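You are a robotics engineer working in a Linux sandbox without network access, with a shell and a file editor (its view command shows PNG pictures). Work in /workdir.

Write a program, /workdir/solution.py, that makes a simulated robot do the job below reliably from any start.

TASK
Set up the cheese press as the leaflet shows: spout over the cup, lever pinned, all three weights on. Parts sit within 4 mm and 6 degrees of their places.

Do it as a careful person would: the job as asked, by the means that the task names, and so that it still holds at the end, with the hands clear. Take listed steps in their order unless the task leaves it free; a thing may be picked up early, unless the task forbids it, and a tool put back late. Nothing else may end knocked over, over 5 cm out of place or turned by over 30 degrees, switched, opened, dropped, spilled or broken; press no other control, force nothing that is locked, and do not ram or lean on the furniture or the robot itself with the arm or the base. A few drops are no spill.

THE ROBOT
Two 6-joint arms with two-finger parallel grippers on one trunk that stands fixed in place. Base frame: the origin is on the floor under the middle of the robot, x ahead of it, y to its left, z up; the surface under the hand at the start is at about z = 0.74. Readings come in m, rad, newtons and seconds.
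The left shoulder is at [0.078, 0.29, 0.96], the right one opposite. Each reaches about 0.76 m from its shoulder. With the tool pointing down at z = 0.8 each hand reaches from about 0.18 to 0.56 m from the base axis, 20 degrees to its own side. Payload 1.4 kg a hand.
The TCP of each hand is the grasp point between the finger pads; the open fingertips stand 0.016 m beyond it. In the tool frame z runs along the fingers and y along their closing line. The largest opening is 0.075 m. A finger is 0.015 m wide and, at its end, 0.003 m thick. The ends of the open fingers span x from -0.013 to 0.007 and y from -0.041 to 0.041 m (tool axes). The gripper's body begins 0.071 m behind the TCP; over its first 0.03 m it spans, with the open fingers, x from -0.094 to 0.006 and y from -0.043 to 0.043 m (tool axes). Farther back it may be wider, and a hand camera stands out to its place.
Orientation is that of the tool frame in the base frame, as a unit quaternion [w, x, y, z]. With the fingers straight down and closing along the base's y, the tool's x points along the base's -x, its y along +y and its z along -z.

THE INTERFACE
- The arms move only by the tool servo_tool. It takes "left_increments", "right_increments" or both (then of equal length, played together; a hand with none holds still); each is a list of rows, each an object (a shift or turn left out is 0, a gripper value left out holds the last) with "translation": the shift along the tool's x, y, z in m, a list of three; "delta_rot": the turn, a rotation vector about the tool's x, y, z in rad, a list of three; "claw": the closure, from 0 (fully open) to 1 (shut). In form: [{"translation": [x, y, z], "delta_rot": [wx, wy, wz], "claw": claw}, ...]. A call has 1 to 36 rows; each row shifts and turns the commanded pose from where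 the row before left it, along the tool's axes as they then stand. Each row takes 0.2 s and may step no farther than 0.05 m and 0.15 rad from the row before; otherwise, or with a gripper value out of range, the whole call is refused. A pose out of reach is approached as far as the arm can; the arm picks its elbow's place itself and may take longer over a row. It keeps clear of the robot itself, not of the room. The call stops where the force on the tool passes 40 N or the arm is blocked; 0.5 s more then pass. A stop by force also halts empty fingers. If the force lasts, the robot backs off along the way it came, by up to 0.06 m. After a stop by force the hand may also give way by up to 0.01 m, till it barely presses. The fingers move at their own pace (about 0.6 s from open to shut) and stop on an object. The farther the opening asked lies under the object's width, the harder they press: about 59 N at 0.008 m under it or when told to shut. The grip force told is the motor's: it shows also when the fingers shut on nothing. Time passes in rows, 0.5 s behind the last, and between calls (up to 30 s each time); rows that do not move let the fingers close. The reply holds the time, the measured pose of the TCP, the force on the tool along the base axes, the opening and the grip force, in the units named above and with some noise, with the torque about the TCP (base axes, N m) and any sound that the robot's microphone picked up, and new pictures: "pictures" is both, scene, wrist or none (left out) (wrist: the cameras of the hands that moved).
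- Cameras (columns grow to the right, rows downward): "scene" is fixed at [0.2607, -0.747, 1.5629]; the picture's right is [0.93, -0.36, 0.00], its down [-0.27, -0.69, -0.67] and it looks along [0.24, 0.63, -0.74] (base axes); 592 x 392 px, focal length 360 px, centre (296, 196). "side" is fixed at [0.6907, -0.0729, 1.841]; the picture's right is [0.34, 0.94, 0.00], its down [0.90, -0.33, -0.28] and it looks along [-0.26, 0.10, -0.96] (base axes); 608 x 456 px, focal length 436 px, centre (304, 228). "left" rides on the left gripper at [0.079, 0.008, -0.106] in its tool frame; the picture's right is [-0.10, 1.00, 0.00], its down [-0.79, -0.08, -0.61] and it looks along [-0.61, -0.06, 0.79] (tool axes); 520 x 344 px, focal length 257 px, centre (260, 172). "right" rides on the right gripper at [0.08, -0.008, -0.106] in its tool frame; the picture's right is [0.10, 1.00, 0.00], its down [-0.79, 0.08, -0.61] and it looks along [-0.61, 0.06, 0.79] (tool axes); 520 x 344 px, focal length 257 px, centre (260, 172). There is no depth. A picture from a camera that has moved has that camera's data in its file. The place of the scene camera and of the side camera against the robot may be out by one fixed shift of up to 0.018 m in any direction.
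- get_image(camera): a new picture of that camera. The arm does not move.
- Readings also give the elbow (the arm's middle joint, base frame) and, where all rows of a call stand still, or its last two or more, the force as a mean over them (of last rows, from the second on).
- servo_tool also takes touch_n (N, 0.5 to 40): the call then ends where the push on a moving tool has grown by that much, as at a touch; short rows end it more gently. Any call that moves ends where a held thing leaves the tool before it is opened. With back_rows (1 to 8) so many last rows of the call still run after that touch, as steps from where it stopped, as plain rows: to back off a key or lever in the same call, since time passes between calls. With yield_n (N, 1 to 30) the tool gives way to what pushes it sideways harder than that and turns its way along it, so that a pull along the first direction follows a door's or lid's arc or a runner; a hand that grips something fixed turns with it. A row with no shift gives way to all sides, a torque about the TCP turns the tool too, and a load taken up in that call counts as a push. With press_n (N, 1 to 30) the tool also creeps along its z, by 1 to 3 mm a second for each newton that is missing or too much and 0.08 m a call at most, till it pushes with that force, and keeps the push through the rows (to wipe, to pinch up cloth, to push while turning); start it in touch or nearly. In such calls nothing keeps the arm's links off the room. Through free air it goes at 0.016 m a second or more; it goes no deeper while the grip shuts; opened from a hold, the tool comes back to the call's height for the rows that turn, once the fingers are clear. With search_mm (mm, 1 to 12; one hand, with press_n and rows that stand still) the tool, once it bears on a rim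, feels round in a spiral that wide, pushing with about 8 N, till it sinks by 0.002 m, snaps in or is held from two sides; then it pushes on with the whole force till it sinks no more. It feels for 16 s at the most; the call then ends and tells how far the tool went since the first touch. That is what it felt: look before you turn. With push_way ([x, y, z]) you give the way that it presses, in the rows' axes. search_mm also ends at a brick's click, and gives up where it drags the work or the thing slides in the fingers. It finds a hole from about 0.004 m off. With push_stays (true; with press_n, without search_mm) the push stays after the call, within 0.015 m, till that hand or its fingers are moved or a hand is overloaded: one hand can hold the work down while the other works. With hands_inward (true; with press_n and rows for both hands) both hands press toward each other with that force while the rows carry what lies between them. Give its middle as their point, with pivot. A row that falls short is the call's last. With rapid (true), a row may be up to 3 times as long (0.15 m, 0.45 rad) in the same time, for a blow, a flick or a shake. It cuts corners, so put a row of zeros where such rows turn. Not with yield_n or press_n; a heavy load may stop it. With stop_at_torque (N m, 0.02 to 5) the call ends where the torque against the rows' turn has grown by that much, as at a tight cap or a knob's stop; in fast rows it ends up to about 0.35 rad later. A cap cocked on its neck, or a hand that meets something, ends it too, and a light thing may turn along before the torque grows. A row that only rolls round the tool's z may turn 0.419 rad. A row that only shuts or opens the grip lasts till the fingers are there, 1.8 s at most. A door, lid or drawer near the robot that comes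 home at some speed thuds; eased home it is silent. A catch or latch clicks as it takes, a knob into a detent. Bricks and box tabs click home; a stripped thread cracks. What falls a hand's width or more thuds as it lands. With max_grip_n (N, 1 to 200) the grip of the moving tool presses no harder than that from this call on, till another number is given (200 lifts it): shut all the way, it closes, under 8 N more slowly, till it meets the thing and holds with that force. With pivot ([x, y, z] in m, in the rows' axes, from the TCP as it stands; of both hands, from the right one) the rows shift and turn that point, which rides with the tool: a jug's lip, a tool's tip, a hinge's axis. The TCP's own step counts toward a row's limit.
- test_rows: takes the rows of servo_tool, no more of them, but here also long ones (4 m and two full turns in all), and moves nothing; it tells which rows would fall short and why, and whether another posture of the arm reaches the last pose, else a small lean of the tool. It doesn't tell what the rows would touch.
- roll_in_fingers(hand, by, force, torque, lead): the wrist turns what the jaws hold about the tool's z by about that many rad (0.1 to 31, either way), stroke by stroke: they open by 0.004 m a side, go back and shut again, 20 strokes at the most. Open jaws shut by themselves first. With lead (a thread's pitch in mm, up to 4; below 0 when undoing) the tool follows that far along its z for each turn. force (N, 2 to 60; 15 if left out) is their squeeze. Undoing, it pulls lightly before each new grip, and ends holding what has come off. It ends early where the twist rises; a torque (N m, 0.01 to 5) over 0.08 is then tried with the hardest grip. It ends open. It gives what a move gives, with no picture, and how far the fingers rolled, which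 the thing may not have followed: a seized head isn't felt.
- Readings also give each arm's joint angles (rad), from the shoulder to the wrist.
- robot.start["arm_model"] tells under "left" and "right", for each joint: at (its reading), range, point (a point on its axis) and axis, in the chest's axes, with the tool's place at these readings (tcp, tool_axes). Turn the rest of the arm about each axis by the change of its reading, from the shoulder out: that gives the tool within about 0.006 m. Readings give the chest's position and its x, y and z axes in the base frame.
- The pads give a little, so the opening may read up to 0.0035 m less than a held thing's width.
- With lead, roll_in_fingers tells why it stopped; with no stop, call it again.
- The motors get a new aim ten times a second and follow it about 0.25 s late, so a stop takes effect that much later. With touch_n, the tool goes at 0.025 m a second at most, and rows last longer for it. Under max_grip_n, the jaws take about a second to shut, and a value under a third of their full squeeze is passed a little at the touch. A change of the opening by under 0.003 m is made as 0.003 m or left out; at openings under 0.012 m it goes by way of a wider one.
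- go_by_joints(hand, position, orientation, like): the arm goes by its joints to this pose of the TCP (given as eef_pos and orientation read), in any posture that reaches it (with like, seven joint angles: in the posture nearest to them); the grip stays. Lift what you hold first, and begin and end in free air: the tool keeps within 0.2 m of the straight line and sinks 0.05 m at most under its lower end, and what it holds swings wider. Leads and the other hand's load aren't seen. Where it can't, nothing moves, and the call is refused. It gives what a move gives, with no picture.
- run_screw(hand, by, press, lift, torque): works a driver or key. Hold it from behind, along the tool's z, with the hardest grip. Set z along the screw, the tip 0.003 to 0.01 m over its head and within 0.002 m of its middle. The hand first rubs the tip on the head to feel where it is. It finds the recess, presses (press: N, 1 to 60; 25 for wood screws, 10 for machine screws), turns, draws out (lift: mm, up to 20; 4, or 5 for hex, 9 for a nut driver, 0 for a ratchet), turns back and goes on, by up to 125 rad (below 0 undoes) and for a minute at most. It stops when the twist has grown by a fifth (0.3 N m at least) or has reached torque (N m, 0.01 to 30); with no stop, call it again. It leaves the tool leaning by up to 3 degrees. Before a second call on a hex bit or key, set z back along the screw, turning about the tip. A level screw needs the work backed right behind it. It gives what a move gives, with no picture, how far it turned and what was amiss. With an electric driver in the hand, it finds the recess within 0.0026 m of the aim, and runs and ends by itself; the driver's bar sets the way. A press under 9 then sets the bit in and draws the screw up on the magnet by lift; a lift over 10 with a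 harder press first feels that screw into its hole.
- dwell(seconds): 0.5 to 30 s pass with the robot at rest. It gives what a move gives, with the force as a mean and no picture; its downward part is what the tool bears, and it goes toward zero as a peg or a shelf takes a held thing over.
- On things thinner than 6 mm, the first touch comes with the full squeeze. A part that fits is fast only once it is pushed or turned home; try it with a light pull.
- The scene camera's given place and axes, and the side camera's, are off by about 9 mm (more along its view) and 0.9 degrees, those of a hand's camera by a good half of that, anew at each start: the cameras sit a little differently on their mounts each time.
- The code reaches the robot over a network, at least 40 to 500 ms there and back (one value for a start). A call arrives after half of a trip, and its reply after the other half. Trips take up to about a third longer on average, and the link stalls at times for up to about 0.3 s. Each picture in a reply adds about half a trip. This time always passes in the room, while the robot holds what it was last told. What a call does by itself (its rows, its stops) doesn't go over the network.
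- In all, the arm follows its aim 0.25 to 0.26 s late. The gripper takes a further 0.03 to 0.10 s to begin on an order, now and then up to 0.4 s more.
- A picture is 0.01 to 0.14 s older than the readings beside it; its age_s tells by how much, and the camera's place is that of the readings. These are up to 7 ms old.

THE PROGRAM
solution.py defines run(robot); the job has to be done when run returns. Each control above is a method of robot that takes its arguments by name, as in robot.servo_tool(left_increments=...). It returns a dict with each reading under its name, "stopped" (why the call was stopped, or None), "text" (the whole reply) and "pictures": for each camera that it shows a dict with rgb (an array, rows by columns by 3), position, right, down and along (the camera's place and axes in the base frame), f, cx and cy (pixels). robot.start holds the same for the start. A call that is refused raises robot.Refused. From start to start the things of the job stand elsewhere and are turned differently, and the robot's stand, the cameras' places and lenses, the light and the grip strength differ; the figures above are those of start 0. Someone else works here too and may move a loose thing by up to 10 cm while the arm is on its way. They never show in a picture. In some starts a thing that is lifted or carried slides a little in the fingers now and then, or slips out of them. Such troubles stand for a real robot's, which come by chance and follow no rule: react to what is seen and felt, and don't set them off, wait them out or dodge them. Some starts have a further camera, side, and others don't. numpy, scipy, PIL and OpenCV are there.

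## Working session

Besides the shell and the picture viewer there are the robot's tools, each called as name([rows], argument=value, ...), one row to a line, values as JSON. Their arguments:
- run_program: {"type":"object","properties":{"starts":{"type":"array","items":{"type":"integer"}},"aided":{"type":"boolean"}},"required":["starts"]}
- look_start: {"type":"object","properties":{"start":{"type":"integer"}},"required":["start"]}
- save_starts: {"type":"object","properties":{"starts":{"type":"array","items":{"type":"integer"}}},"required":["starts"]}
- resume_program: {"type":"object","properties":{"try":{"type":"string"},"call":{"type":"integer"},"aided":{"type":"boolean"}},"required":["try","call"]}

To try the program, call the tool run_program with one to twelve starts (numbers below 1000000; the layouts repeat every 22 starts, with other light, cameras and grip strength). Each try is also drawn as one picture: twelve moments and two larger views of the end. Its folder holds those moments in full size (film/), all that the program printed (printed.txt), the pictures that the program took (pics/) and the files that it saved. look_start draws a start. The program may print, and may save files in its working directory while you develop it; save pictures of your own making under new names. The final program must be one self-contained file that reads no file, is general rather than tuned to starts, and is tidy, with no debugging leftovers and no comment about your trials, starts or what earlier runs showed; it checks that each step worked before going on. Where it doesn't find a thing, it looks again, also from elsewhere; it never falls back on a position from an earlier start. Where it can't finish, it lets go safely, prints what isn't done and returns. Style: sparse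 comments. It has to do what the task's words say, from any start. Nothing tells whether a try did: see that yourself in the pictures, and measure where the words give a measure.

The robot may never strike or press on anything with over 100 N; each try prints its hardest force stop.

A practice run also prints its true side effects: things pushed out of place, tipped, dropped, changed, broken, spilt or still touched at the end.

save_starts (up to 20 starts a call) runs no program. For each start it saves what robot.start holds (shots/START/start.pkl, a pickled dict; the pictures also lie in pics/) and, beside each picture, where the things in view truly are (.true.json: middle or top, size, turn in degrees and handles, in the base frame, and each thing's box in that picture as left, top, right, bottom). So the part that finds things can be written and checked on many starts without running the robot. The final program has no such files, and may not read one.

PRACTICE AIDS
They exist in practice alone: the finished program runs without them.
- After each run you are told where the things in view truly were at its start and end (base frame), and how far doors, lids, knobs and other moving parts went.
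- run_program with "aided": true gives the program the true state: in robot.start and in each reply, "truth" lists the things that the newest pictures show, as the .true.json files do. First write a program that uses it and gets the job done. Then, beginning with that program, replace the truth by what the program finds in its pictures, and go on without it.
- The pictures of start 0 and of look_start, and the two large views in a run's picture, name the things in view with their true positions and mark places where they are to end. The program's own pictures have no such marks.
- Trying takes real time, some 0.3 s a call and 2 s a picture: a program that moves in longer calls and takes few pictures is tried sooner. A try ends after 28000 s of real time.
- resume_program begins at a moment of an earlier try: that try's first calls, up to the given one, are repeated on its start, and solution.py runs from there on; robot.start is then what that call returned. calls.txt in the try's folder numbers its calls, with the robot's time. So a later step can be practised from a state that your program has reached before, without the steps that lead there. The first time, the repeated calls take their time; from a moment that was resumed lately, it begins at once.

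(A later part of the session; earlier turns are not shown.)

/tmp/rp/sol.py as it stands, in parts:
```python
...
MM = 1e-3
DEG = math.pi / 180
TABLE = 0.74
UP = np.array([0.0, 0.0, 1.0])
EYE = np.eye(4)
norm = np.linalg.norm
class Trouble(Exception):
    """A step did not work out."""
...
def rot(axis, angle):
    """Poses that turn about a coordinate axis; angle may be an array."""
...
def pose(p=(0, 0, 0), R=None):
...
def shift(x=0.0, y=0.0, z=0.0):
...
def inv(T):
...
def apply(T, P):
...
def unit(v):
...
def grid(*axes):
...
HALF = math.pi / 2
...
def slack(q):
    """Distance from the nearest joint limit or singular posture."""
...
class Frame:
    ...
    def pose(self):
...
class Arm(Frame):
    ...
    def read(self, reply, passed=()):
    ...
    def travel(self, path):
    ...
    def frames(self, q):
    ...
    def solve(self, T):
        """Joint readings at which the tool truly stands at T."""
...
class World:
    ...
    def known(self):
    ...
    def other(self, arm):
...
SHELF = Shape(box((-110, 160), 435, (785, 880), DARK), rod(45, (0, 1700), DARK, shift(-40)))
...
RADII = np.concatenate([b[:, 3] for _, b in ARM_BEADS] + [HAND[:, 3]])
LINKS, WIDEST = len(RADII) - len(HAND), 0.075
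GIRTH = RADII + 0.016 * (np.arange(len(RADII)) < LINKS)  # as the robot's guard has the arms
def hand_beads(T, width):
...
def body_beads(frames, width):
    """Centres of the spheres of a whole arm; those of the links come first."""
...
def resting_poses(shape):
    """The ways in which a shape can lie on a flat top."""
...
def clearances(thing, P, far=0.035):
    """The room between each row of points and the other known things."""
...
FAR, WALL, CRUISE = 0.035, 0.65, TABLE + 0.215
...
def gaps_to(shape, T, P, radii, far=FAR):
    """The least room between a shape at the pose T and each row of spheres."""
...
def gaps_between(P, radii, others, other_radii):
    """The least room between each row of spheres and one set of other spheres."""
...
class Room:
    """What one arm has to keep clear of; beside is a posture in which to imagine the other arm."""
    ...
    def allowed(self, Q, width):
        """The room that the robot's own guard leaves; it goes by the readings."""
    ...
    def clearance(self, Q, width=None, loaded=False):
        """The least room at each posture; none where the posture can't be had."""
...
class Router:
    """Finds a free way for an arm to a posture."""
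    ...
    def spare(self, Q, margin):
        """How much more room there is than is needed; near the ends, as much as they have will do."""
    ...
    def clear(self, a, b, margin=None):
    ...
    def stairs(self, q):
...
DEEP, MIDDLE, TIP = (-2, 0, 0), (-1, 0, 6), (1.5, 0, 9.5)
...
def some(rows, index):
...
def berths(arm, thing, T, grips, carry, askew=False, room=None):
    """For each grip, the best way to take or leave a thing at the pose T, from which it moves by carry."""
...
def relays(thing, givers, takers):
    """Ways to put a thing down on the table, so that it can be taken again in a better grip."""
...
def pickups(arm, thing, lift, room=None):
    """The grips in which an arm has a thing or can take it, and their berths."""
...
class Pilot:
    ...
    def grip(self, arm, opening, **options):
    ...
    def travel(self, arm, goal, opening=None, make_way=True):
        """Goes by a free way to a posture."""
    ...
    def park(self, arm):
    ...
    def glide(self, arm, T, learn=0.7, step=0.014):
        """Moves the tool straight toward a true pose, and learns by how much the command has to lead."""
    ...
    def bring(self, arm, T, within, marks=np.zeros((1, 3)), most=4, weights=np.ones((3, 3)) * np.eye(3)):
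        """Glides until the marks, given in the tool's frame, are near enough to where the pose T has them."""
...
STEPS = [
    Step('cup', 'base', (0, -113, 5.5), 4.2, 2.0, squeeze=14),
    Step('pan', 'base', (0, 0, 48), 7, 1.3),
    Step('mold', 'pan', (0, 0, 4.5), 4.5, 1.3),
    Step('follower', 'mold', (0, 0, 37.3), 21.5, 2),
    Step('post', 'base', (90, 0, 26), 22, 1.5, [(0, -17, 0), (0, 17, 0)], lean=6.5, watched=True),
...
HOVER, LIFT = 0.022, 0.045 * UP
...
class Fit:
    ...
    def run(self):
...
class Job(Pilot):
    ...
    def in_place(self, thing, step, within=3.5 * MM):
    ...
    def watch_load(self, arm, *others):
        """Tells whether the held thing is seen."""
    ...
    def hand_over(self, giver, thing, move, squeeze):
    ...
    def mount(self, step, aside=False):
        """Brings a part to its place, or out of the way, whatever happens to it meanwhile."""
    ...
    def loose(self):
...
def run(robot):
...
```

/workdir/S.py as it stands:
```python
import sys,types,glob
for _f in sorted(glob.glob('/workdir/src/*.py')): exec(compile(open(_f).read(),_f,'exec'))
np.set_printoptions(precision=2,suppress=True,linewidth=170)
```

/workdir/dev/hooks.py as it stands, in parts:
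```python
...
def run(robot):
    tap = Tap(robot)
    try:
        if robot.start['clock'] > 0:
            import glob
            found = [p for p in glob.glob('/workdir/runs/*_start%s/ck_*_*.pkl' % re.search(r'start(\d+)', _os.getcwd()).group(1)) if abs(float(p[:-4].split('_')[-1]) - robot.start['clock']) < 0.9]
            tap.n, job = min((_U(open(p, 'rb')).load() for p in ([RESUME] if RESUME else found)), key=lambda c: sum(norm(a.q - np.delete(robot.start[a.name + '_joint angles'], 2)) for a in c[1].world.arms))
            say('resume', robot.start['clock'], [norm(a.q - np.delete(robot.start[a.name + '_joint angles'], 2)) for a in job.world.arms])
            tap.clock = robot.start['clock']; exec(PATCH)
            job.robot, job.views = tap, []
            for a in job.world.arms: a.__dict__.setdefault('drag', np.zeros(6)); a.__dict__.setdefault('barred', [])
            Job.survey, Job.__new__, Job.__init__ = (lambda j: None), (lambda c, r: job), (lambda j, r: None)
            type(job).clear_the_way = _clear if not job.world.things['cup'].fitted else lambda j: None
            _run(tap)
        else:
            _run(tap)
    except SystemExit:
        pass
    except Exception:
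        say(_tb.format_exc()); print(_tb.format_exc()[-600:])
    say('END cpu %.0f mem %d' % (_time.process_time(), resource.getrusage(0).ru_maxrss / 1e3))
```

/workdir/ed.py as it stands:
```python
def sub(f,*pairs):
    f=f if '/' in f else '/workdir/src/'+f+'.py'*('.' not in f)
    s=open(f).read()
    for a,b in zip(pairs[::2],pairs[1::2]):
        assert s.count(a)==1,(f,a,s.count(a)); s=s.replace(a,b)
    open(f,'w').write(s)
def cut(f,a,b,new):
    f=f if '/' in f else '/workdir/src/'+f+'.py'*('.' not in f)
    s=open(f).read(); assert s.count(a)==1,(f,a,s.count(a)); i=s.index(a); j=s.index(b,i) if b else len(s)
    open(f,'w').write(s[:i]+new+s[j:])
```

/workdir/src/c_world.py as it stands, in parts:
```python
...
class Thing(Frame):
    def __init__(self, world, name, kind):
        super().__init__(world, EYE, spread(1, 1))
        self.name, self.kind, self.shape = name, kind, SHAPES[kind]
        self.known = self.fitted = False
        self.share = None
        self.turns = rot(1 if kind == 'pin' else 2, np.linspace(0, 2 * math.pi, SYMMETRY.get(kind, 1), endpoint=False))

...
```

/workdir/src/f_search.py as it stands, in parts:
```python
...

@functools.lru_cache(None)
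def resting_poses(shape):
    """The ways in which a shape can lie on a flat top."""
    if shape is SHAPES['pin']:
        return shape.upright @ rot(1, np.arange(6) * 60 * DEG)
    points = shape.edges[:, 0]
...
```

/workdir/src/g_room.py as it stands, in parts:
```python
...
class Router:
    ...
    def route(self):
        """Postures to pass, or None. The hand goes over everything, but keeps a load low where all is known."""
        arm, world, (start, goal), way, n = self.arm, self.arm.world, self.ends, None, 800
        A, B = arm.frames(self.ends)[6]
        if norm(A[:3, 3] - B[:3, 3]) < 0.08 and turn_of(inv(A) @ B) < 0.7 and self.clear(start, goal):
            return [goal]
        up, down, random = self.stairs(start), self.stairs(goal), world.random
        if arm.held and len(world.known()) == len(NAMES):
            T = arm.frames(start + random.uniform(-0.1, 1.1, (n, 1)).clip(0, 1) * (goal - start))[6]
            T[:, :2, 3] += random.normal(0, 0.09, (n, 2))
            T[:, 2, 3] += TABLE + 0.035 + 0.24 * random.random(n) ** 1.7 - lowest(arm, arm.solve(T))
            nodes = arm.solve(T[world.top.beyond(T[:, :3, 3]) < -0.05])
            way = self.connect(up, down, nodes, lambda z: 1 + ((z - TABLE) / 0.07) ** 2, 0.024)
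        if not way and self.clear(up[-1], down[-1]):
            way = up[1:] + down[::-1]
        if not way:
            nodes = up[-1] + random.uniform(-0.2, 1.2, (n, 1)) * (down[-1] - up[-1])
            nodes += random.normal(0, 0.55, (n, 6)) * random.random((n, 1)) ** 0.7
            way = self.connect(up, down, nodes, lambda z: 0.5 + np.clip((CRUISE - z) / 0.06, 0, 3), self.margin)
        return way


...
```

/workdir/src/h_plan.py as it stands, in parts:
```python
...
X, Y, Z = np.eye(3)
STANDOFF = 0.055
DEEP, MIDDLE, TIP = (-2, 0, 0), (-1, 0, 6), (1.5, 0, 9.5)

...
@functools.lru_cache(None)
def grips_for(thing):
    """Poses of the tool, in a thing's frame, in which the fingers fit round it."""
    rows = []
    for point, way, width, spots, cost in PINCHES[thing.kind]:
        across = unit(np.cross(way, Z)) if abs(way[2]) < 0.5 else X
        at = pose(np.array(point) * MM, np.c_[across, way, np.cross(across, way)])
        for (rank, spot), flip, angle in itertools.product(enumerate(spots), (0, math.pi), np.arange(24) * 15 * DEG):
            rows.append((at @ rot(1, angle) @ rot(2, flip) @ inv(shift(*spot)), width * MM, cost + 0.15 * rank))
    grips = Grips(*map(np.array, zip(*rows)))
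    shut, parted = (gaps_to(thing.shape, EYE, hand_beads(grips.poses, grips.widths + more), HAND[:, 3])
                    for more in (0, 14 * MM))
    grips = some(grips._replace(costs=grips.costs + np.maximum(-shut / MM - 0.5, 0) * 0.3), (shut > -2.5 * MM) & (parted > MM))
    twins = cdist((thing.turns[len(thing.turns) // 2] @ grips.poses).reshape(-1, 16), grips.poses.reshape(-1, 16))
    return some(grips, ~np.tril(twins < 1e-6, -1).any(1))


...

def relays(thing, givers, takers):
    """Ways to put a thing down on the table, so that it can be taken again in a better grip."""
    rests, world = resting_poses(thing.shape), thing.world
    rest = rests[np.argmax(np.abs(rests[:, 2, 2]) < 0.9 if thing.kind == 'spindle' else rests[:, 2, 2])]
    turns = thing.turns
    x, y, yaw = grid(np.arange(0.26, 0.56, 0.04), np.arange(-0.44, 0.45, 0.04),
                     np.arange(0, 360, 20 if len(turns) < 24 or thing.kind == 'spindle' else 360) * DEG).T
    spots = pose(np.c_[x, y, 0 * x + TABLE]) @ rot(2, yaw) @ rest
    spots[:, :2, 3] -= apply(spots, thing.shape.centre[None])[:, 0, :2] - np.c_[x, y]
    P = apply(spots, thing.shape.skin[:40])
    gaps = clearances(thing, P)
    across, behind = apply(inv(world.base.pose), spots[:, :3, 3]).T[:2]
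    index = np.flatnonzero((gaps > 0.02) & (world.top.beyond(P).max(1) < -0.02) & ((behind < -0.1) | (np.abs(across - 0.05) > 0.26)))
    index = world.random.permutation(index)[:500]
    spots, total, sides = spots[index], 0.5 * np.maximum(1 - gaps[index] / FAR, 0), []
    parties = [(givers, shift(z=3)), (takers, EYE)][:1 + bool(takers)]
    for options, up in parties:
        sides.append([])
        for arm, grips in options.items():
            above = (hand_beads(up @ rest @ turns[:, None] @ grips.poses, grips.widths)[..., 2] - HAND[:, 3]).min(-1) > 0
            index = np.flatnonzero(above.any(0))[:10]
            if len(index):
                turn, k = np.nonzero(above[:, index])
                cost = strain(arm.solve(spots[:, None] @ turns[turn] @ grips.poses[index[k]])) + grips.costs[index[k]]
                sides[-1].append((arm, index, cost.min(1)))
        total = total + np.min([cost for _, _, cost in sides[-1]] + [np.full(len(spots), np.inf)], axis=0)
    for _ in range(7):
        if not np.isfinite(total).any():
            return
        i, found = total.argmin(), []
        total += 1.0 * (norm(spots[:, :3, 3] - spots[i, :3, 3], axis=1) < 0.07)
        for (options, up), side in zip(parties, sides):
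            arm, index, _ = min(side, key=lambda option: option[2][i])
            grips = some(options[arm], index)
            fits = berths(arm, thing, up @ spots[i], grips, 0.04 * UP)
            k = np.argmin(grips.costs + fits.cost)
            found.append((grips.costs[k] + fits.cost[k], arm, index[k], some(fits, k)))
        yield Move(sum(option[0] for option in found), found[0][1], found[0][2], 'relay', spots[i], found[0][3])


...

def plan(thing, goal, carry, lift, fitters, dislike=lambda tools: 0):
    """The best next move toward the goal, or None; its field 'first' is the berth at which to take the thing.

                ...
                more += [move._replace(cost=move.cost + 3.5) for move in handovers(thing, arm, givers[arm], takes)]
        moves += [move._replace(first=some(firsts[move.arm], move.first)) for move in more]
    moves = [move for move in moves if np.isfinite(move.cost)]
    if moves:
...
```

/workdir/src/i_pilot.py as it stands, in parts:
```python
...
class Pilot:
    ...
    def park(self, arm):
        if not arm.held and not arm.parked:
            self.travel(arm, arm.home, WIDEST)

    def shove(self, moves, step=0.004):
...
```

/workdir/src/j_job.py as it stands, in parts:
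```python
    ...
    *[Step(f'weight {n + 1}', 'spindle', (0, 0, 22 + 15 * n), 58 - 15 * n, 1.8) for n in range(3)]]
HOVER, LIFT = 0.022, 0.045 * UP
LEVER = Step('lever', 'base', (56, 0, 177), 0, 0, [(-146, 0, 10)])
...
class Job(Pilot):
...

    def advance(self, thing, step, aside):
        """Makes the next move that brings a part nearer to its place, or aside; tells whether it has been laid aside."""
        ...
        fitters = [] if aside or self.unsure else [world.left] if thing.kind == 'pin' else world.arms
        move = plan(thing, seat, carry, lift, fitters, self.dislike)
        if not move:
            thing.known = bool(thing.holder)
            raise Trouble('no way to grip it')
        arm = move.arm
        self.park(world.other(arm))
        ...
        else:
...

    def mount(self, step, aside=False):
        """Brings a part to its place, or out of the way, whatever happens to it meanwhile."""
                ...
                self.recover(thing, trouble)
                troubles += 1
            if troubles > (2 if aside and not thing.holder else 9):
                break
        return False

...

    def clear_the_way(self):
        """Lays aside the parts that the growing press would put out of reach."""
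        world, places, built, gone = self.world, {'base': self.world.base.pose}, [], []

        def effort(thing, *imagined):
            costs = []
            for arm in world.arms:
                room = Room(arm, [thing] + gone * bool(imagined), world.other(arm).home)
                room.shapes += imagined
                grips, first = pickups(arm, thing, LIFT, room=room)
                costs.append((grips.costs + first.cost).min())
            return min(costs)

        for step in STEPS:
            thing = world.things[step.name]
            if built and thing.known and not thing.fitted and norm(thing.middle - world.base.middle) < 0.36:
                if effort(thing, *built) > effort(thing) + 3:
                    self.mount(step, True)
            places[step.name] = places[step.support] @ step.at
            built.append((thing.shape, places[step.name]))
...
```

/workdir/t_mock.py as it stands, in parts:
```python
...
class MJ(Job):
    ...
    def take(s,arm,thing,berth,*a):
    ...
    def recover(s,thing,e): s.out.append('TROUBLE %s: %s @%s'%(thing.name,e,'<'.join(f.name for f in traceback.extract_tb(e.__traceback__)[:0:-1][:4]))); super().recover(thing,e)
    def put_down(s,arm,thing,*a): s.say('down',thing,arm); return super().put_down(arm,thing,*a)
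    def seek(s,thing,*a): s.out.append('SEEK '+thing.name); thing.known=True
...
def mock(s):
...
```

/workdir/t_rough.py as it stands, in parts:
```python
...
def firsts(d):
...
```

```bash
cd /workdir; export OMP_NUM_THREADS=1 OPENBLAS_NUM_THREADS=1; python - <<'E'
from ed import *
sub('h_plan', '''@functools.lru_cache(None)
def grips_for(thing):
    """Poses of the tool, in a thing's frame, in which the fingers fit round it."""
    rows = []
''', '''def grips_for(thing):
    return pinches(thing, thing.awkward)


@functools.lru_cache(None)
def pinches(thing, finely):
    """Poses of the tool, in a thing's frame, in which the fingers fit round it."""
    rows, angles = [], np.arange(0, 360, 5 if finely else 15) * DEG
''', '''itertools.product(enumerate(spots), (0, math.pi), np.arange(24) * 15 * DEG):''', '''itertools.product(enumerate(spots + [EDGE] * finely), (0, math.pi), angles):''',
'''DEEP, MIDDLE, TIP = (-2, 0, 0), (-1, 0, 6), (1.5, 0, 9.5)''', '''DEEP, MIDDLE, TIP, EDGE = (-2, 0, 0), (-1, 0, 6), (1.5, 0, 9.5), (-3, 0, 11)''',
'''cost + 0.15 * rank))''', '''cost + 0.15 * rank + 2 * (spot is EDGE)))''',
'''def plan(thing, goal,''', '''def effort(thing, without=(), imagined=()):
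    """What it would cost to pick a thing up without some things in its way, and with some other shapes."""
    costs = []
    for arm in thing.world.arms:
        room = Room(arm, [thing, *without], thing.world.other(arm).home)
        room.shapes += imagined
        grips, first = pickups(arm, thing, LIFT, room)
        costs.append((grips.costs + first.cost).min())
    return min(costs)


def plan(thing, goal,''', "STANDOFF = 0.055", "STANDOFF, LIFT = 0.055, 0.045 * UP")
sub('c_world', "self.known = self.fitted = False", "self.known = self.fitted = self.awkward = False")
sub('j_job', "HOVER, LIFT = 0.022, 0.045 * UP", "HOVER = 0.022",
'''        move = plan(thing, seat, carry, lift, fitters, self.dislike)
        if not move:
            thing.known = bool(thing.holder)
            raise Trouble('no way to grip it')
''', '''        for thing.awkward in (False, True):
            move = plan(thing, seat, carry, lift, fitters, self.dislike)
            if move and move.cost < 9:
                break
        if not move:
            if not (thing.holder or aside) and self.make_room(thing):
                return False
            thing.known = bool(thing.holder)
            raise Trouble('no way to grip it')
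''', '''        world, places, built, gone = self.world, {'base': self.world.base.pose}, [], []

        def effort(thing, *imagined):
            costs = []
            for arm in world.arms:
                room = Room(arm, [thing] + gone * bool(imagined), world.other(arm).home)
                room.shapes += imagined
                grips, first = pickups(arm, thing, LIFT, room=room)
                costs.append((grips.costs + first.cost).min())
            return min(costs)

''', '''        world, places, built, gone = self.world, {'base': self.world.base.pose}, [], []
''', "if effort(thing, *built) > effort(thing) + 3:", "if effort(thing, gone, built) > effort(thing) + 3:",
'''    def clear_the_way(self):''', '''    def make_room(self, thing):
        """Lays aside the nearest loose part that hinders a grip on a thing; tells whether there was one."""
        others = sorted([pair for pair in self.loose() if pair[1] is not thing], key=lambda pair: norm(pair[1].middle - thing.middle))
        for n, (step, _) in enumerate(others[:5]):
            if np.isfinite(effort(thing, [other for _, other in others[:n + 1]])):
                return self.mount(step, True)
        return False

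    def clear_the_way(self):''')
E
sed -i "s/a.__dict__.setdefault('barred', \[\])$/a.__dict__.setdefault('barred', [])/" dev/hooks.py; echo "Thing.awkward = False" >> dev/hooks.py;  echo "Thing.awkward = False" >> lv.py
(FALLEN=1 python t_drop.py 1 12 plunger spindle > /tmp/d1.txt &  FALLEN=1 python t_drop.py 2 10 mold pan follower > /tmp/d2.txt; wait); cat /tmp/d1.txt /tmp/d2.txt | grep -c ok; cat /tmp/d1.txt /tmp/d2.txt | grep "FAIL\|ASIDE\|plunger" | cut -c1-220
```

```text
51
ok   plunger L8 at 0.32 0.45 up [-0.  0. -1.] yaw 125 cpu 5 take plu l 0 | take plu r 23
ok   plunger L21 at 0.29 0.22 up [ 0.  -1.   0.2] yaw -54 cpu 1 take plu l 0
ok   plunger L17 at 0.36 -0.02 up [ 0.  -1.   0.2] yaw 144 cpu 1 take plu r 0
ok   plunger L15 at 0.38 -0.22 up [ 0.  -1.   0.2] yaw 31 cpu 1 take plu r 0
ok   plunger L1 at 0.67 -0.49 up [ 0.  -1.   0.2] yaw -58 cpu 3 take plu r 0 | take plu l 22
ok   plunger L9 at 0.30 0.18 up [ 0.  -1.   0.2] yaw 72 cpu 1 take plu l 0
ok   plunger L4 at 0.61 -0.37 up [-1.  0.  0.] yaw -31 cpu 4 take plu r 0 | take plu l 20
ok   plunger L4 at 0.34 -0.42 up [-0.  0. -1.] yaw -17 cpu 3 take plu r 0 | take plu l 17
ok   plunger L12 at 0.37 -0.32 up [-1.  0.  0.] yaw -104 cpu 3 take plu r 0 | take plu l 23
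ok   plunger L19 at 0.31 0.18 up [-1.  0.  0.] yaw 9 cpu 3 take plu l 0
ok   plunger L21 at 0.57 -0.23 up [ 0.  -1.   0.2] yaw 38 cpu 2 take plu r 0 | take plu l 19
ok   plunger L19 at 0.35 -0.16 up [1. 0. 0.] yaw -53 cpu 5 take plu l 0 | take plu r 21
FAIL mold L7 at 0.61 -0.17 up [-1.  -0.3 -0. ] yaw 25 cpu 30 take mol l 0 | take mol r 23 | TROUBLE mold: no free way @travel<park<advance
FAIL pan L5 at 0.30 0.23 up [-0.9  0.5  0. ] yaw -14 cpu 31 take pan r 0 | take pan l 25 | TROUBLE pan: no free way @travel<park<advance
FAIL follower L12 at 0.59 -0.14 up [-0.1 -0.7 -0.7] yaw -11 cpu 9 TROUBLE follower: no way to grip it @advance | SEEK follower
```

```bash
cd /workdir; export OMP_NUM_THREADS=1 OPENBLAS_NUM_THREADS=1; cat > t_x.py <<'E'
import t_mock,sys
from t_mock import *
rt=Router.route
def r(s):
    w=rt(s)
    if w is None:
        np.set_printoptions(precision=3,suppress=True)
        a=s.arm; print('no route',a.name,s.given,slack(s.ends),'width',a.width,s.width,len(s.stairs(s.ends[0])),a.tool[:3,3],a.world.other(a).tool[:3,3], a.q)
        P=body_beads(a.links,s.width); R=s.room
        print(' shapes',[round(float(gaps_to(sh,T,P,RADII)),3) for sh,T in R.shapes],'arm',gaps_between(P,RADII,R.beads,np.maximum(GIRTH,RADII+.006)),gaps_between(P[:LINKS],GIRTH[:LINKS],R.beads,GIRTH))
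        P=body_beads(a.frames(s.ends[1]),s.width)
        print(' goal shapes',[round(float(gaps_to(sh,T,P,RADII)),3) for sh,T in R.shapes])
        raise SystemExit
    return w
Router.route=r
sys.argv='x 2 10 mold pan'.split(); os.environ['FALLEN']='1'
exec(open('t_drop.py').read())
E
python t_x.py | tail -4 | cut -c1-400
```

```text
ok   mold L5 at 0.50 0.48 up [0.4 0.9 0. ] yaw 162 cpu 3 take mol l 0
no route left [0.012 0.032] [0.218 0.155] width 0.075 0.075 1 [ 0.409 -0.19   0.926] [ 0.494 -0.12   0.94 ] [ 1.238  1.08   1.213 -0.45   2.689 -1.284]
 shapes [0.09, 0.286, 0.036, 0.012, 0.218, 0.13, 0.036, 1.001, 0.21, 0.244, 0.179, 0.095, 0.105, 0.137, 0.252, 0.23, 0.038] arm 0.03154371845291713 0.015543718452917132
 goal shapes [0.183, 0.357, 0.525, 0.508, 0.317, 0.374, 0.592, 1.148, 0.748, 0.356, 0.762, 0.625, 0.484, 0.522, 0.759, 0.337, 0.039]
```

```bash
cd /workdir; export OMP_NUM_THREADS=1 OPENBLAS_NUM_THREADS=1; python - <<'E'
from ed import *
sub('g_room', "nodes = up[-1] + random.uniform(-0.2, 1.2, (n, 1)) * (down[-1] - up[-1])", "nodes = up[-1] + random.uniform(-0.4, 1.4, (n, 1)).clip(0, 1) * (down[-1] - up[-1])")
E
python t_x.py | tail -14 | cut -c1-200
```

```text
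ok   mold L17 at 0.34 -0.09 up [-0.9 -0.5 -0. ] yaw -61 cpu 2 take mol r 0
ok   mold L5 at 0.50 0.48 up [0.4 0.9 0. ] yaw 162 cpu 3 take mol l 0
no route left [0.012 0.032] [0.218 0.155] width 0.075 0.075 1 [ 0.409 -0.19   0.926] [ 0.494 -0.12   0.94 ] [ 1.238  1.08   1.213 -0.45   2.689 -1.284]
 shapes [0.09, 0.286, 0.036, 0.012, 0.218, 0.13, 0.036, 1.001, 0.21, 0.244, 0.179, 0.095, 0.105, 0.137, 0.252, 0.23, 0.038] arm 0.031543718452917105 0.015543718452917105
 goal shapes [0.183, 0.357, 0.525, 0.508, 0.317, 0.374, 0.592, 1.148, 0.748, 0.356, 0.762, 0.625, 0.484, 0.522, 0.759, 0.337, 0.039]
```

```bash
cd /workdir; export OMP_NUM_THREADS=1 OPENBLAS_NUM_THREADS=1; cat > t_x.py <<'E'
import t_mock,sys
from t_mock import *
rt=Router.route
def r(s):
    w=rt(s)
    if w is None:
        np.set_printoptions(precision=3,suppress=True)
        a=s.arm; rnd=np.random.default_rng(0)
        for sd in (.05,.1,.2,.4):
            N=s.ends[0]+rnd.normal(0,sd,(200,6)); ok=s.spare(N,.016)>0
            print(sd,ok.mean(),np.mean([s.clear(s.ends[0],q) for q in N[ok][:40]]))
        for j in range(6):
            print(j,[round(float(s.room.clearance((s.ends[0]+np.eye(6)[j]*d)[None],s.width)[0])*1e3) for d in (-.6,-.4,-.2,-.1,0,.1,.2,.4,.6)])
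        print(s.ends, 'other',a.world.other(a).q)
        import pickle
        raise SystemExit
    return w
Router.route=r
sys.argv='x 2 10 mold pan'.split(); os.environ['FALLEN']='1'
exec(open('t_drop.py').read())
E
python t_x.py | tail -13 | cut -c1-200
```

```text
ok   mold L5 at 0.50 0.48 up [0.4 0.9 0. ] yaw 162 cpu 3 take mol l 0
0.05 0.035 0.8571428571428571
0.1 0.01 0.5
0.2 0.005 0.0
0.4 0.025 0.0
0 [-22, -72, -21, -3, 12, -28, -75, -45, -65]
1 [-60, -81, -43, -14, 12, 5, 3, -278, -568]
2 [-77, -46, -16, 2, 12, 7, 6, -6, -108]
3 [-8, 0, 8, 11, 12, 11, 9, 6, 5]
4 [16, 16, 16, 16, 12, 8, 11, -1000, -1000]
5 [6, 6, 8, 10, 12, 10, 9, 7, 6]
[[ 1.238  1.08   1.213 -0.45   2.689 -1.284]
 [-0.52   0.013  1.596  1.381  1.484 -0.514]] other [0.536 0.597 1.27  0.967 2.19  0.948]
```

```bash
cd /workdir; export OMP_NUM_THREADS=1 OPENBLAS_NUM_THREADS=1; python - <<'E'
from ed import *
sub('i_pilot', '''        if not arm.held and not arm.parked:
            self.travel(arm, arm.home, WIDEST)
''', '''        other = self.world.other(arm)
        if not arm.held and not arm.parked:
            try:
                self.travel(arm, arm.home, WIDEST)
            except Trouble:
                if other.held:
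                    self.travel(other, other.home)
                self.travel(arm, arm.home, WIDEST)
''')
E
(FALLEN=1 python t_drop.py 3 10 cup post bar lever pin spindle > /tmp/d1.txt &  FALLEN=1 python t_drop.py 2 10 mold pan follower plunger > /tmp/d2.txt; wait); cat /tmp/d1.txt /tmp/d2.txt | grep -c ok; cat /tmp/d1.txt /tmp/d2.txt | grep "FAIL\|ASIDE\|TROUBLE" | cut -c1-220
```

```text
98
ok   post L9 at 0.39 0.36 up [1. 0. 0.] yaw -19 cpu 9 take pos l 0 | down pos l 12 | take pos r 43 | TROUBLE post: no free way @travel<take<take<advance
ok   lever L15 at 0.26 -0.45 up [1. 0. 0.] yaw -161 cpu 6 take lev l 0 | TROUBLE lever: no free way @travel<take<take<advance | take lev r 0 | take lev l 27
FAIL follower L12 at 0.59 -0.14 up [-0.1 -0.7 -0.7] yaw -11 cpu 8 TROUBLE follower: no way to grip it @advance | SEEK follower
FAIL plunger L20 at 0.64 0.45 up [-1.  0.  0.] yaw -21 cpu 34 ASIDE pin | take pin r 0 | down pin r 15 | take pin r 27 | down pin r 37 | take pin l 55 | down pin l 70 | take pin l 85 | down pin l 94 | take pin l 106 | do
```

```bash
cd /workdir; export OMP_NUM_THREADS=1 OPENBLAS_NUM_THREADS=1; python - <<'E'
from ed import *
sub('h_plan', '''def relays(thing, givers, takers):
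    """Ways to put a thing down on the table, so that it can be taken again in a better grip."""
    rests, world = resting_poses(thing.shape), thing.world
    rest = rests[np.argmax(np.abs(rests[:, 2, 2]) < 0.9 if thing.kind == 'spindle' else rests[:, 2, 2])]
    turns = thing.turns
    x, y, yaw = grid(np.arange(0.26, 0.56, 0.04), np.arange(-0.44, 0.45, 0.04),
                     np.arange(0, 360, 20 if len(turns) < 24 or thing.kind == 'spindle' else 360) * DEG).T
''', '''def relays(thing, givers, takers, up=None):
    """Ways to put a thing down on the table, so that it can be taken again in a better grip; up is in its own axes."""
    rests, world, turns = resting_poses(thing.shape), thing.world, thing.turns
    rest = rests[np.argmax(rests[:, 2, :3] @ (up if up is not None else X if thing.kind == 'spindle' else Z))]
    x, y, yaw = grid(np.arange(0.26, 0.56, 0.04), np.arange(-0.44, 0.45, 0.04),
                     np.arange(0, 360, 20 if len(turns) < 24 or abs(rest[2, 2]) < 0.9 else 360) * DEG).T
''', '''    for options, up in parties:
        sides.append([])
        for arm, grips in options.items():
            above = (hand_beads(up @ rest''', '''    for options, above_rest in parties:
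        sides.append([])
        for arm, grips in options.items():
            above = (hand_beads(above_rest @ rest''', '''        for (options, up), side in zip(parties, sides):''', '''        for (options, above_rest), side in zip(parties, sides):''',
'''fits = berths(arm, thing, up @ spots[i], grips, 0.04 * UP)''', '''fits = berths(arm, thing, above_rest @ spots[i], grips, 0.04 * UP)''',
'''        moves += [move._replace(first=some(firsts[move.arm], move.first)) for move in more]
''', '''        if thing.awkward and not any(np.isfinite(move.cost) for move in moves + more):
            more = list(relays(thing, givers, {}, thing.pose[2, :3]))
        moves += [move._replace(first=some(firsts[move.arm], move.first)) for move in more]
''', '''def plan(thing, goal,''', '''def sweep(thing, lever):
    """A pose of the lever, and a stroke with which its end pushes a thing to a handier place; None if there is none."""
    world, P, room = thing.world, apply(thing.pose, thing.shape.probes), Room(thing.world.left, [lever])
    angles, lengths = grid(np.arange(0, 360, 4) * DEG, (0, 0.05, 0.09, 0.13, 0.17)).T
    ways = rot(2, angles)[:, :3, 0]
    strokes, centre = ways * lengths[:, None], apply(thing.pose, thing.shape.centre)
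    gaps = np.array([clearances(thing, P + share * strokes[:, None], 0.06) for share in np.linspace(0.1, 1, 10)])
    cost = np.min([norm((centre + strokes - arm.foot[:3, 3])[:, :2], axis=1) for arm in world.arms], 0).clip(0.5)
    cost += np.maximum(np.abs(centre[1] + strokes[:, 1]), 0.4) + np.maximum(0.3 - centre[0] - strokes[:, 0], 0) - 0.5 * gaps[-1]
    index, options = np.flatnonzero((gaps.min(0) > min(0.012, gaps[0, 0] - MM)) & (cost < cost[0] - 0.015)), []
    for i in index[np.argsort(cost[index])][:20]:
        back = ((centre - P) @ ways[i]).max() + 0.017
        stroke = strokes[i] + 0.01 * ways[i]
        for side, slope, end in grid((-HALF, HALF), (0.1, 0.4, 0.6, 0.8), (0, math.pi)):
            T = (pose(np.r_[(centre - back * ways[i])[:2], TABLE + 5 * MM]) @ rot(2, angles[i] + side) @ shift(20 + 6 / slope)
                 @ rot(1, slope) @ shift(-163) @ rot(2, end))
            if clearances(lever, apply(T, lever.shape.probes)) > 5 * MM and min(
                    gaps_to(shape, at, apply(pose(np.outer(np.linspace(0, 1, 8), stroke)) @ T, lever.shape.probes), 0).min()
                    for shape, at in room.shapes if shape is not thing.shape) > 0.01:
                toil = min((berths(arm, lever, T, grips_for(lever), stroke).cost + grips_for(lever).costs).min() for arm in world.arms)
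                options += [(toil + 60 * cost[i] + slope, T, stroke)] * int(np.isfinite(toil))
        if len(options) > 7:
            break
    return min(options, key=lambda option: option[0])[1:] if options else None


def plan(thing, goal,''')
cut('j_job', '    def advance(self', '    def mount(self', '''    def convey(self, thing, move, lift, squeeze):
        """Makes a planned move, unless only the last part of the way is left; tells whether it did."""
        arm = move.arm
        self.park(self.world.other(arm))
        if not thing.holder:
            self.take(arm, thing, move.first, squeeze)
            self.glide(arm, pose(lift) @ arm.tool, 0.5, 0.01)
            self.watch_load(arm)
        elif move.kind == 'relay':
            self.put_down(arm, thing, move.at, move.berth)
            self.unsure = False
        elif move.kind == 'handover':
            self.hand_over(arm, thing, move, squeeze)
        else:
            return False
        return True

    def advance(self, thing, step, aside):
        """Makes the next move that brings a part nearer to its place, or aside; tells whether it has been laid aside."""
        world, seat, holder = self.world, self.seat(step), thing.holder
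        carry = -(seat[:3, :3] @ step.way) * (step.depth + HOVER)
        lodged = world.things[step.support].fitted or step.support == 'base'
        lift = carry if lodged and norm(thing.pose[:3, 3] - seat[:3, 3]) < step.depth + 0.01 else LIFT
        fitters = [] if aside or self.unsure else [world.left] if thing.kind == 'pin' else world.arms
        for thing.awkward in (False, True):
            move = plan(thing, seat, carry, lift, fitters, self.dislike)
            if move and move.cost < 9:
                break
        if not move:
            if holder or np.isfinite(effort(thing)) or not (self.make_room(thing) or self.rake(thing)):
                thing.known = bool(holder)
                raise Trouble('no way to grip it')
        elif not self.convey(thing, move, lift, step.squeeze):
            (PinFit if thing.kind == 'pin' else Fit)(self, thing, step, move.berth).run()
            if not self.in_place(thing, step):
                raise Trouble('it is not in its place')
        return aside and holder and not thing.holder

''')
sub('j_job', '''            if np.isfinite(effort(thing, [other for _, other in others[:n + 1]])):
                return self.mount(step, True)
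        return False
''', '''            if np.isfinite(effort(thing, [other for _, other in others[:n + 1]])):
                return np.isfinite(effort(others[n][1])) and self.mount(step, True)
        return False

    def rake(self, thing):
        """Pushes a thing that no hand can grip to a handier place, with the end of the lever; tells whether it tried."""
        step, lever = next((pair for pair in self.loose() if pair[1].kind == 'lever'), (None, thing))
        found = lever is not thing and sweep(thing, lever)
        if not found:
            return False
        T, stroke = found
        try:
            for _ in range(6):
                move = plan(lever, T, stroke, LIFT, self.world.arms, self.dislike)
                if move and not self.convey(lever, move, LIFT, step.squeeze) and move.kind == 'fit':
                    arm, before = move.arm, thing.middle
                    self.travel(arm, arm.solve(shift(z=30) @ T @ inv(lever.local)))
                    self.watch_load(arm, thing)
                    T = pose((thing.middle - before) * (1, 1, 0)) @ T @ inv(lever.local)
                    self.bring(arm, T, 2 * MM)
                    self.glide(arm, pose(stroke) @ T, 0, 5 * MM)
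                    self.glide(arm, pose(LIFT - 0.02 * unit(stroke)) @ arm.tool, 0)
                    thing.local, thing.known = pose(stroke) @ thing.local, False
                    self.seek(thing, thing.middle)
                    break
        except Trouble as trouble:
            self.recover(lever, trouble)
        return not lever.holder or self.mount(step, True)
''', '''            if built and thing.known and not thing.fitted and norm(thing.middle - world.base.middle) < 0.36:
                if effort(thing, gone, built) > effort(thing) + 3:
                    self.mount(step, True)
''', '''            if built and thing.known and not thing.fitted and effort(thing, gone, built) > min(effort(thing) + 3, 30):
                self.mount(step, True)
''', "if move and not self.convey(lever, move, LIFT, step.squeeze) and move.kind == 'fit':", "if move and not self.convey(lever, move, LIFT, step.squeeze):")
E
cat > t_x.py <<'E'
from t_mock import *
import S as M, t_mock
t_mock.V=1
j=mock(13); w=j.world
sw=M.sweep
def s(*a):
    t0=time.process_time(); r=sw(*a); np.set_printoptions(precision=3); print('sweep',r, time.process_time()-t0); return r
M.sweep=s
j.clear_the_way(); print(j.out, w.things['plunger'].middle)
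E
python t_x.py
```

```text
sweep (array([[ 0.686,  0.174,  0.706,  0.692],
       [-0.121,  0.985, -0.125,  0.024],
       [-0.717,  0.   ,  0.697,  0.862],
       [ 0.   ,  0.   ,  0.   ,  1.   ]]), array([-0.024, -0.138,  0.   ])) 1.5365127619999996
['ASIDE plunger', 'take lev r 0', 'take lev l 20', 'SEEK plunger', 'ASIDE lever', 'down lev l 58', 'take plu r 77', 'down plu r 91'] [0.3   0.121 0.78 ]
```

```bash
cd /workdir; export OMP_NUM_THREADS=1 OPENBLAS_NUM_THREADS=1; (python t_mock.py 0 1 2 3 4 5 6 7 8 9 10 > /tmp/m1.txt & python t_mock.py 11 12 13 14 15 16 17 18 19 20 21 > /tmp/m2.txt; wait); cat /tmp/m1.txt /tmp/m2.txt | cut -c1-250
```

```text
L0 646s cpu 39 left [] | 
L1 675s cpu 40 left [] | 
L2 699s cpu 34 left [] | 
L3 652s cpu 35 left [] | 
L4 663s cpu 34 left [] | 
L5 652s cpu 33 left [] | 
L6 757s cpu 35 left [] | ASIDE weight 3
L7 725s cpu 36 left [] | 
L8 646s cpu 30 left [] | 
L9 719s cpu 36 left [] | 
L10 738s cpu 37 left [] | 
L11 687s cpu 38 left [] | 
L12 694s cpu 39 left [] | 
L13 908s cpu 66 left [] | ASIDE plunger | SEEK plunger | ASIDE lever | TROUBLE cup: no free way @travel<run<_r<advance
L14 688s cpu 39 left [] | 
L15 767s cpu 34 left [] | ASIDE spindle
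L16 763s cpu 33 left [] | 
L17 666s cpu 36 left [] | 
L18 766s cpu 39 left [] | 
L19 642s cpu 36 left [] | 
L20 705s cpu 29 left [] | 
L21 677s cpu 36 left [] | 
```

```bash
cd /workdir; export OMP_NUM_THREADS=1 OPENBLAS_NUM_THREADS=1; cat > t_x.py <<'E'
import t_mock,sys
from t_mock import *
rt=Router.route
def r(s):
    w=rt(s)
    if w is None:
        np.set_printoptions(precision=3,suppress=True)
        a=s.arm; print('no route',a.name,s.margin,s.given,slack(s.ends),'width',a.width,s.width,len(s.stairs(s.ends[0])),len(s.stairs(s.ends[1])),a.frames(s.ends)[6][:,:3,3],a.world.other(a).tool[:3,3], s.ends)
        for q in s.ends:
            P=body_beads(a.frames(q),s.width); R=s.room
            print([(t.name,round(float(gaps_to(t.shape,t.pose,P,RADII)),3)) for t in a.world.known() if gaps_to(t.shape,t.pose,P,RADII)<.03], 'shelf', gaps_to(SHELF,EYE,P,RADII), R.allowed(q[None],s.width))
    return w
Router.route=r
t_mock.V=1
j=mock(13); j.clear_the_way(); j.mount(STEPS[0]); print(j.out)
E
python t_x.py | cut -c1-400
```

```text
no route left 0.016 [0.032 0.015] [0.155 0.082] width 0.075 0.05 1 1 [[0.289 0.44  1.032]
 [0.366 0.021 0.952]] [ 0.541 -0.144  0.929] [[-0.52   0.013  1.596  1.381  1.484 -0.514]
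 [ 0.638  0.177  2.762 -1.179  1.065 -1.648]]
[] shelf 0.03900717754365645 [0.032]
[('lever', 0.015)] shelf 0.05657485988952616 [0.048]
no route left 0.016 [0.01  0.007] [0.47  0.215] width 0.052700000000000004 0.052700000000000004 1 1 [[ 0.573  0.204  0.813]
 [ 0.522 -0.011  0.8  ]] [ 0.292 -0.441  1.033] [[-0.05   1.13   0.956  1.048  1.046  1.589]
 [ 0.812  1.154  0.959  0.893  2.067 -1.844]]
[('lever', 0.01), ('cup', -0.001)] shelf 0.06124570604375461 [0.342]
[('base', 0.01)] shelf 0.03641321795571752 [0.202]
no route left 0.008 [0.01  0.007] [0.47  0.215] width 0.052700000000000004 0.052700000000000004 5 1 [[ 0.573  0.204  0.813]
 [ 0.522 -0.011  0.8  ]] [ 0.292 -0.441  1.033] [[-0.05   1.13   0.956  1.048  1.046  1.589]
 [ 0.812  1.154  0.959  0.893  2.067 -1.844]]
[('lever', 0.01), ('cup', -0.001)] shelf 0.06124570604375461 [0.342]
[('base', 0.01)] shelf 0.03641321795571752 [0.202]
no route left 0.016 [0.01  0.007] [0.47  0.215] width 0.052700000000000004 0.052700000000000004 1 1 [[ 0.573  0.204  0.813]
 [ 0.522 -0.011  0.8  ]] [ 0.292 -0.441  1.033] [[-0.05   1.13   0.956  1.048  1.046  1.589]
 [ 0.812  1.154  0.959  0.893  2.067 -1.844]]
[('lever', 0.01), ('cup', -0.001)] shelf 0.06124570604375461 [0.342]
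[('base', 0.01)] shelf 0.03641321795571752 [0.202]
no route left 0.008 [0.01  0.007] [0.47  0.215] width 0.052700000000000004 0.052700000000000004 5 1 [[ 0.573  0.204  0.813]
 [ 0.522 -0.011  0.8  ]] [ 0.292 -0.441  1.033] [[-0.05   1.13   0.956  1.048  1.046  1.589]
 [ 0.812  1.154  0.959  0.893  2.067 -1.844]]
[('lever', 0.01), ('cup', -0.001)] shelf 0.06124570604375461 [0.342]
[('base', 0.01)] shelf 0.03641321795571752 [0.202]
['ASIDE plunger', 'take lev r 0', 'take lev l 20', 'SEEK plunger', 'ASIDE lever', 'down lev l 58', 'take plu r 77', 'down plu r 91', 'take cup l 116', 'TROUBLE cup: no free way @travel<run<_r<advance', 'TROUBLE cup: no free way @travel<run<_r<advance']
```

```bash
cd /workdir; export OMP_NUM_THREADS=1 OPENBLAS_NUM_THREADS=1; python - <<'E'
from ed import *
sub('h_plan', '''    parties = [(givers, shift(z=3))''', '''    for ahead in () if takers else (0.05, 0.1, 0.15):
        total += 1 - clearances(thing, P[index] + ahead * X) / FAR
    parties = [(givers, shift(z=3))''')
sub('j_job', '''                troubles += 1
''', '''                troubles += 1
                self.unsure |= troubles % 3 == 0 and bool(thing.holder)
''')
E
python t_x.py | cut -c1-400; python t_mock.py 6 13 15 16 | cut -c1-250
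```

```text
no route left 0.016 [0.032 0.015] [0.155 0.082] width 0.075 0.05 1 1 [[0.289 0.44  1.032]
 [0.366 0.021 0.952]] [ 0.541 -0.144  0.929] [[-0.52   0.013  1.596  1.381  1.484 -0.514]
 [ 0.638  0.177  2.762 -1.179  1.065 -1.648]]
[] shelf 0.03900717754365645 [0.032]
[('lever', 0.015)] shelf 0.05657485988952616 [0.048]
['ASIDE plunger', 'take lev r 0', 'take lev l 20', 'SEEK plunger', 'ASIDE lever', 'down lev l 58', 'take plu r 77', 'down plu r 91', 'take cup l 116']
L6 763s cpu 38 left [] | ASIDE weight 3
L13 902s cpu 50 left [] | ASIDE plunger | SEEK plunger | ASIDE lever
L15 764s cpu 32 left [] | ASIDE spindle
L16 763s cpu 30 left [] | 
```

```bash
cd /workdir; python build.py dev LIMIT=1800; rm -rf /tmp/src_019; cp -r src /tmp/src_019
```

```text
2728 lines
```

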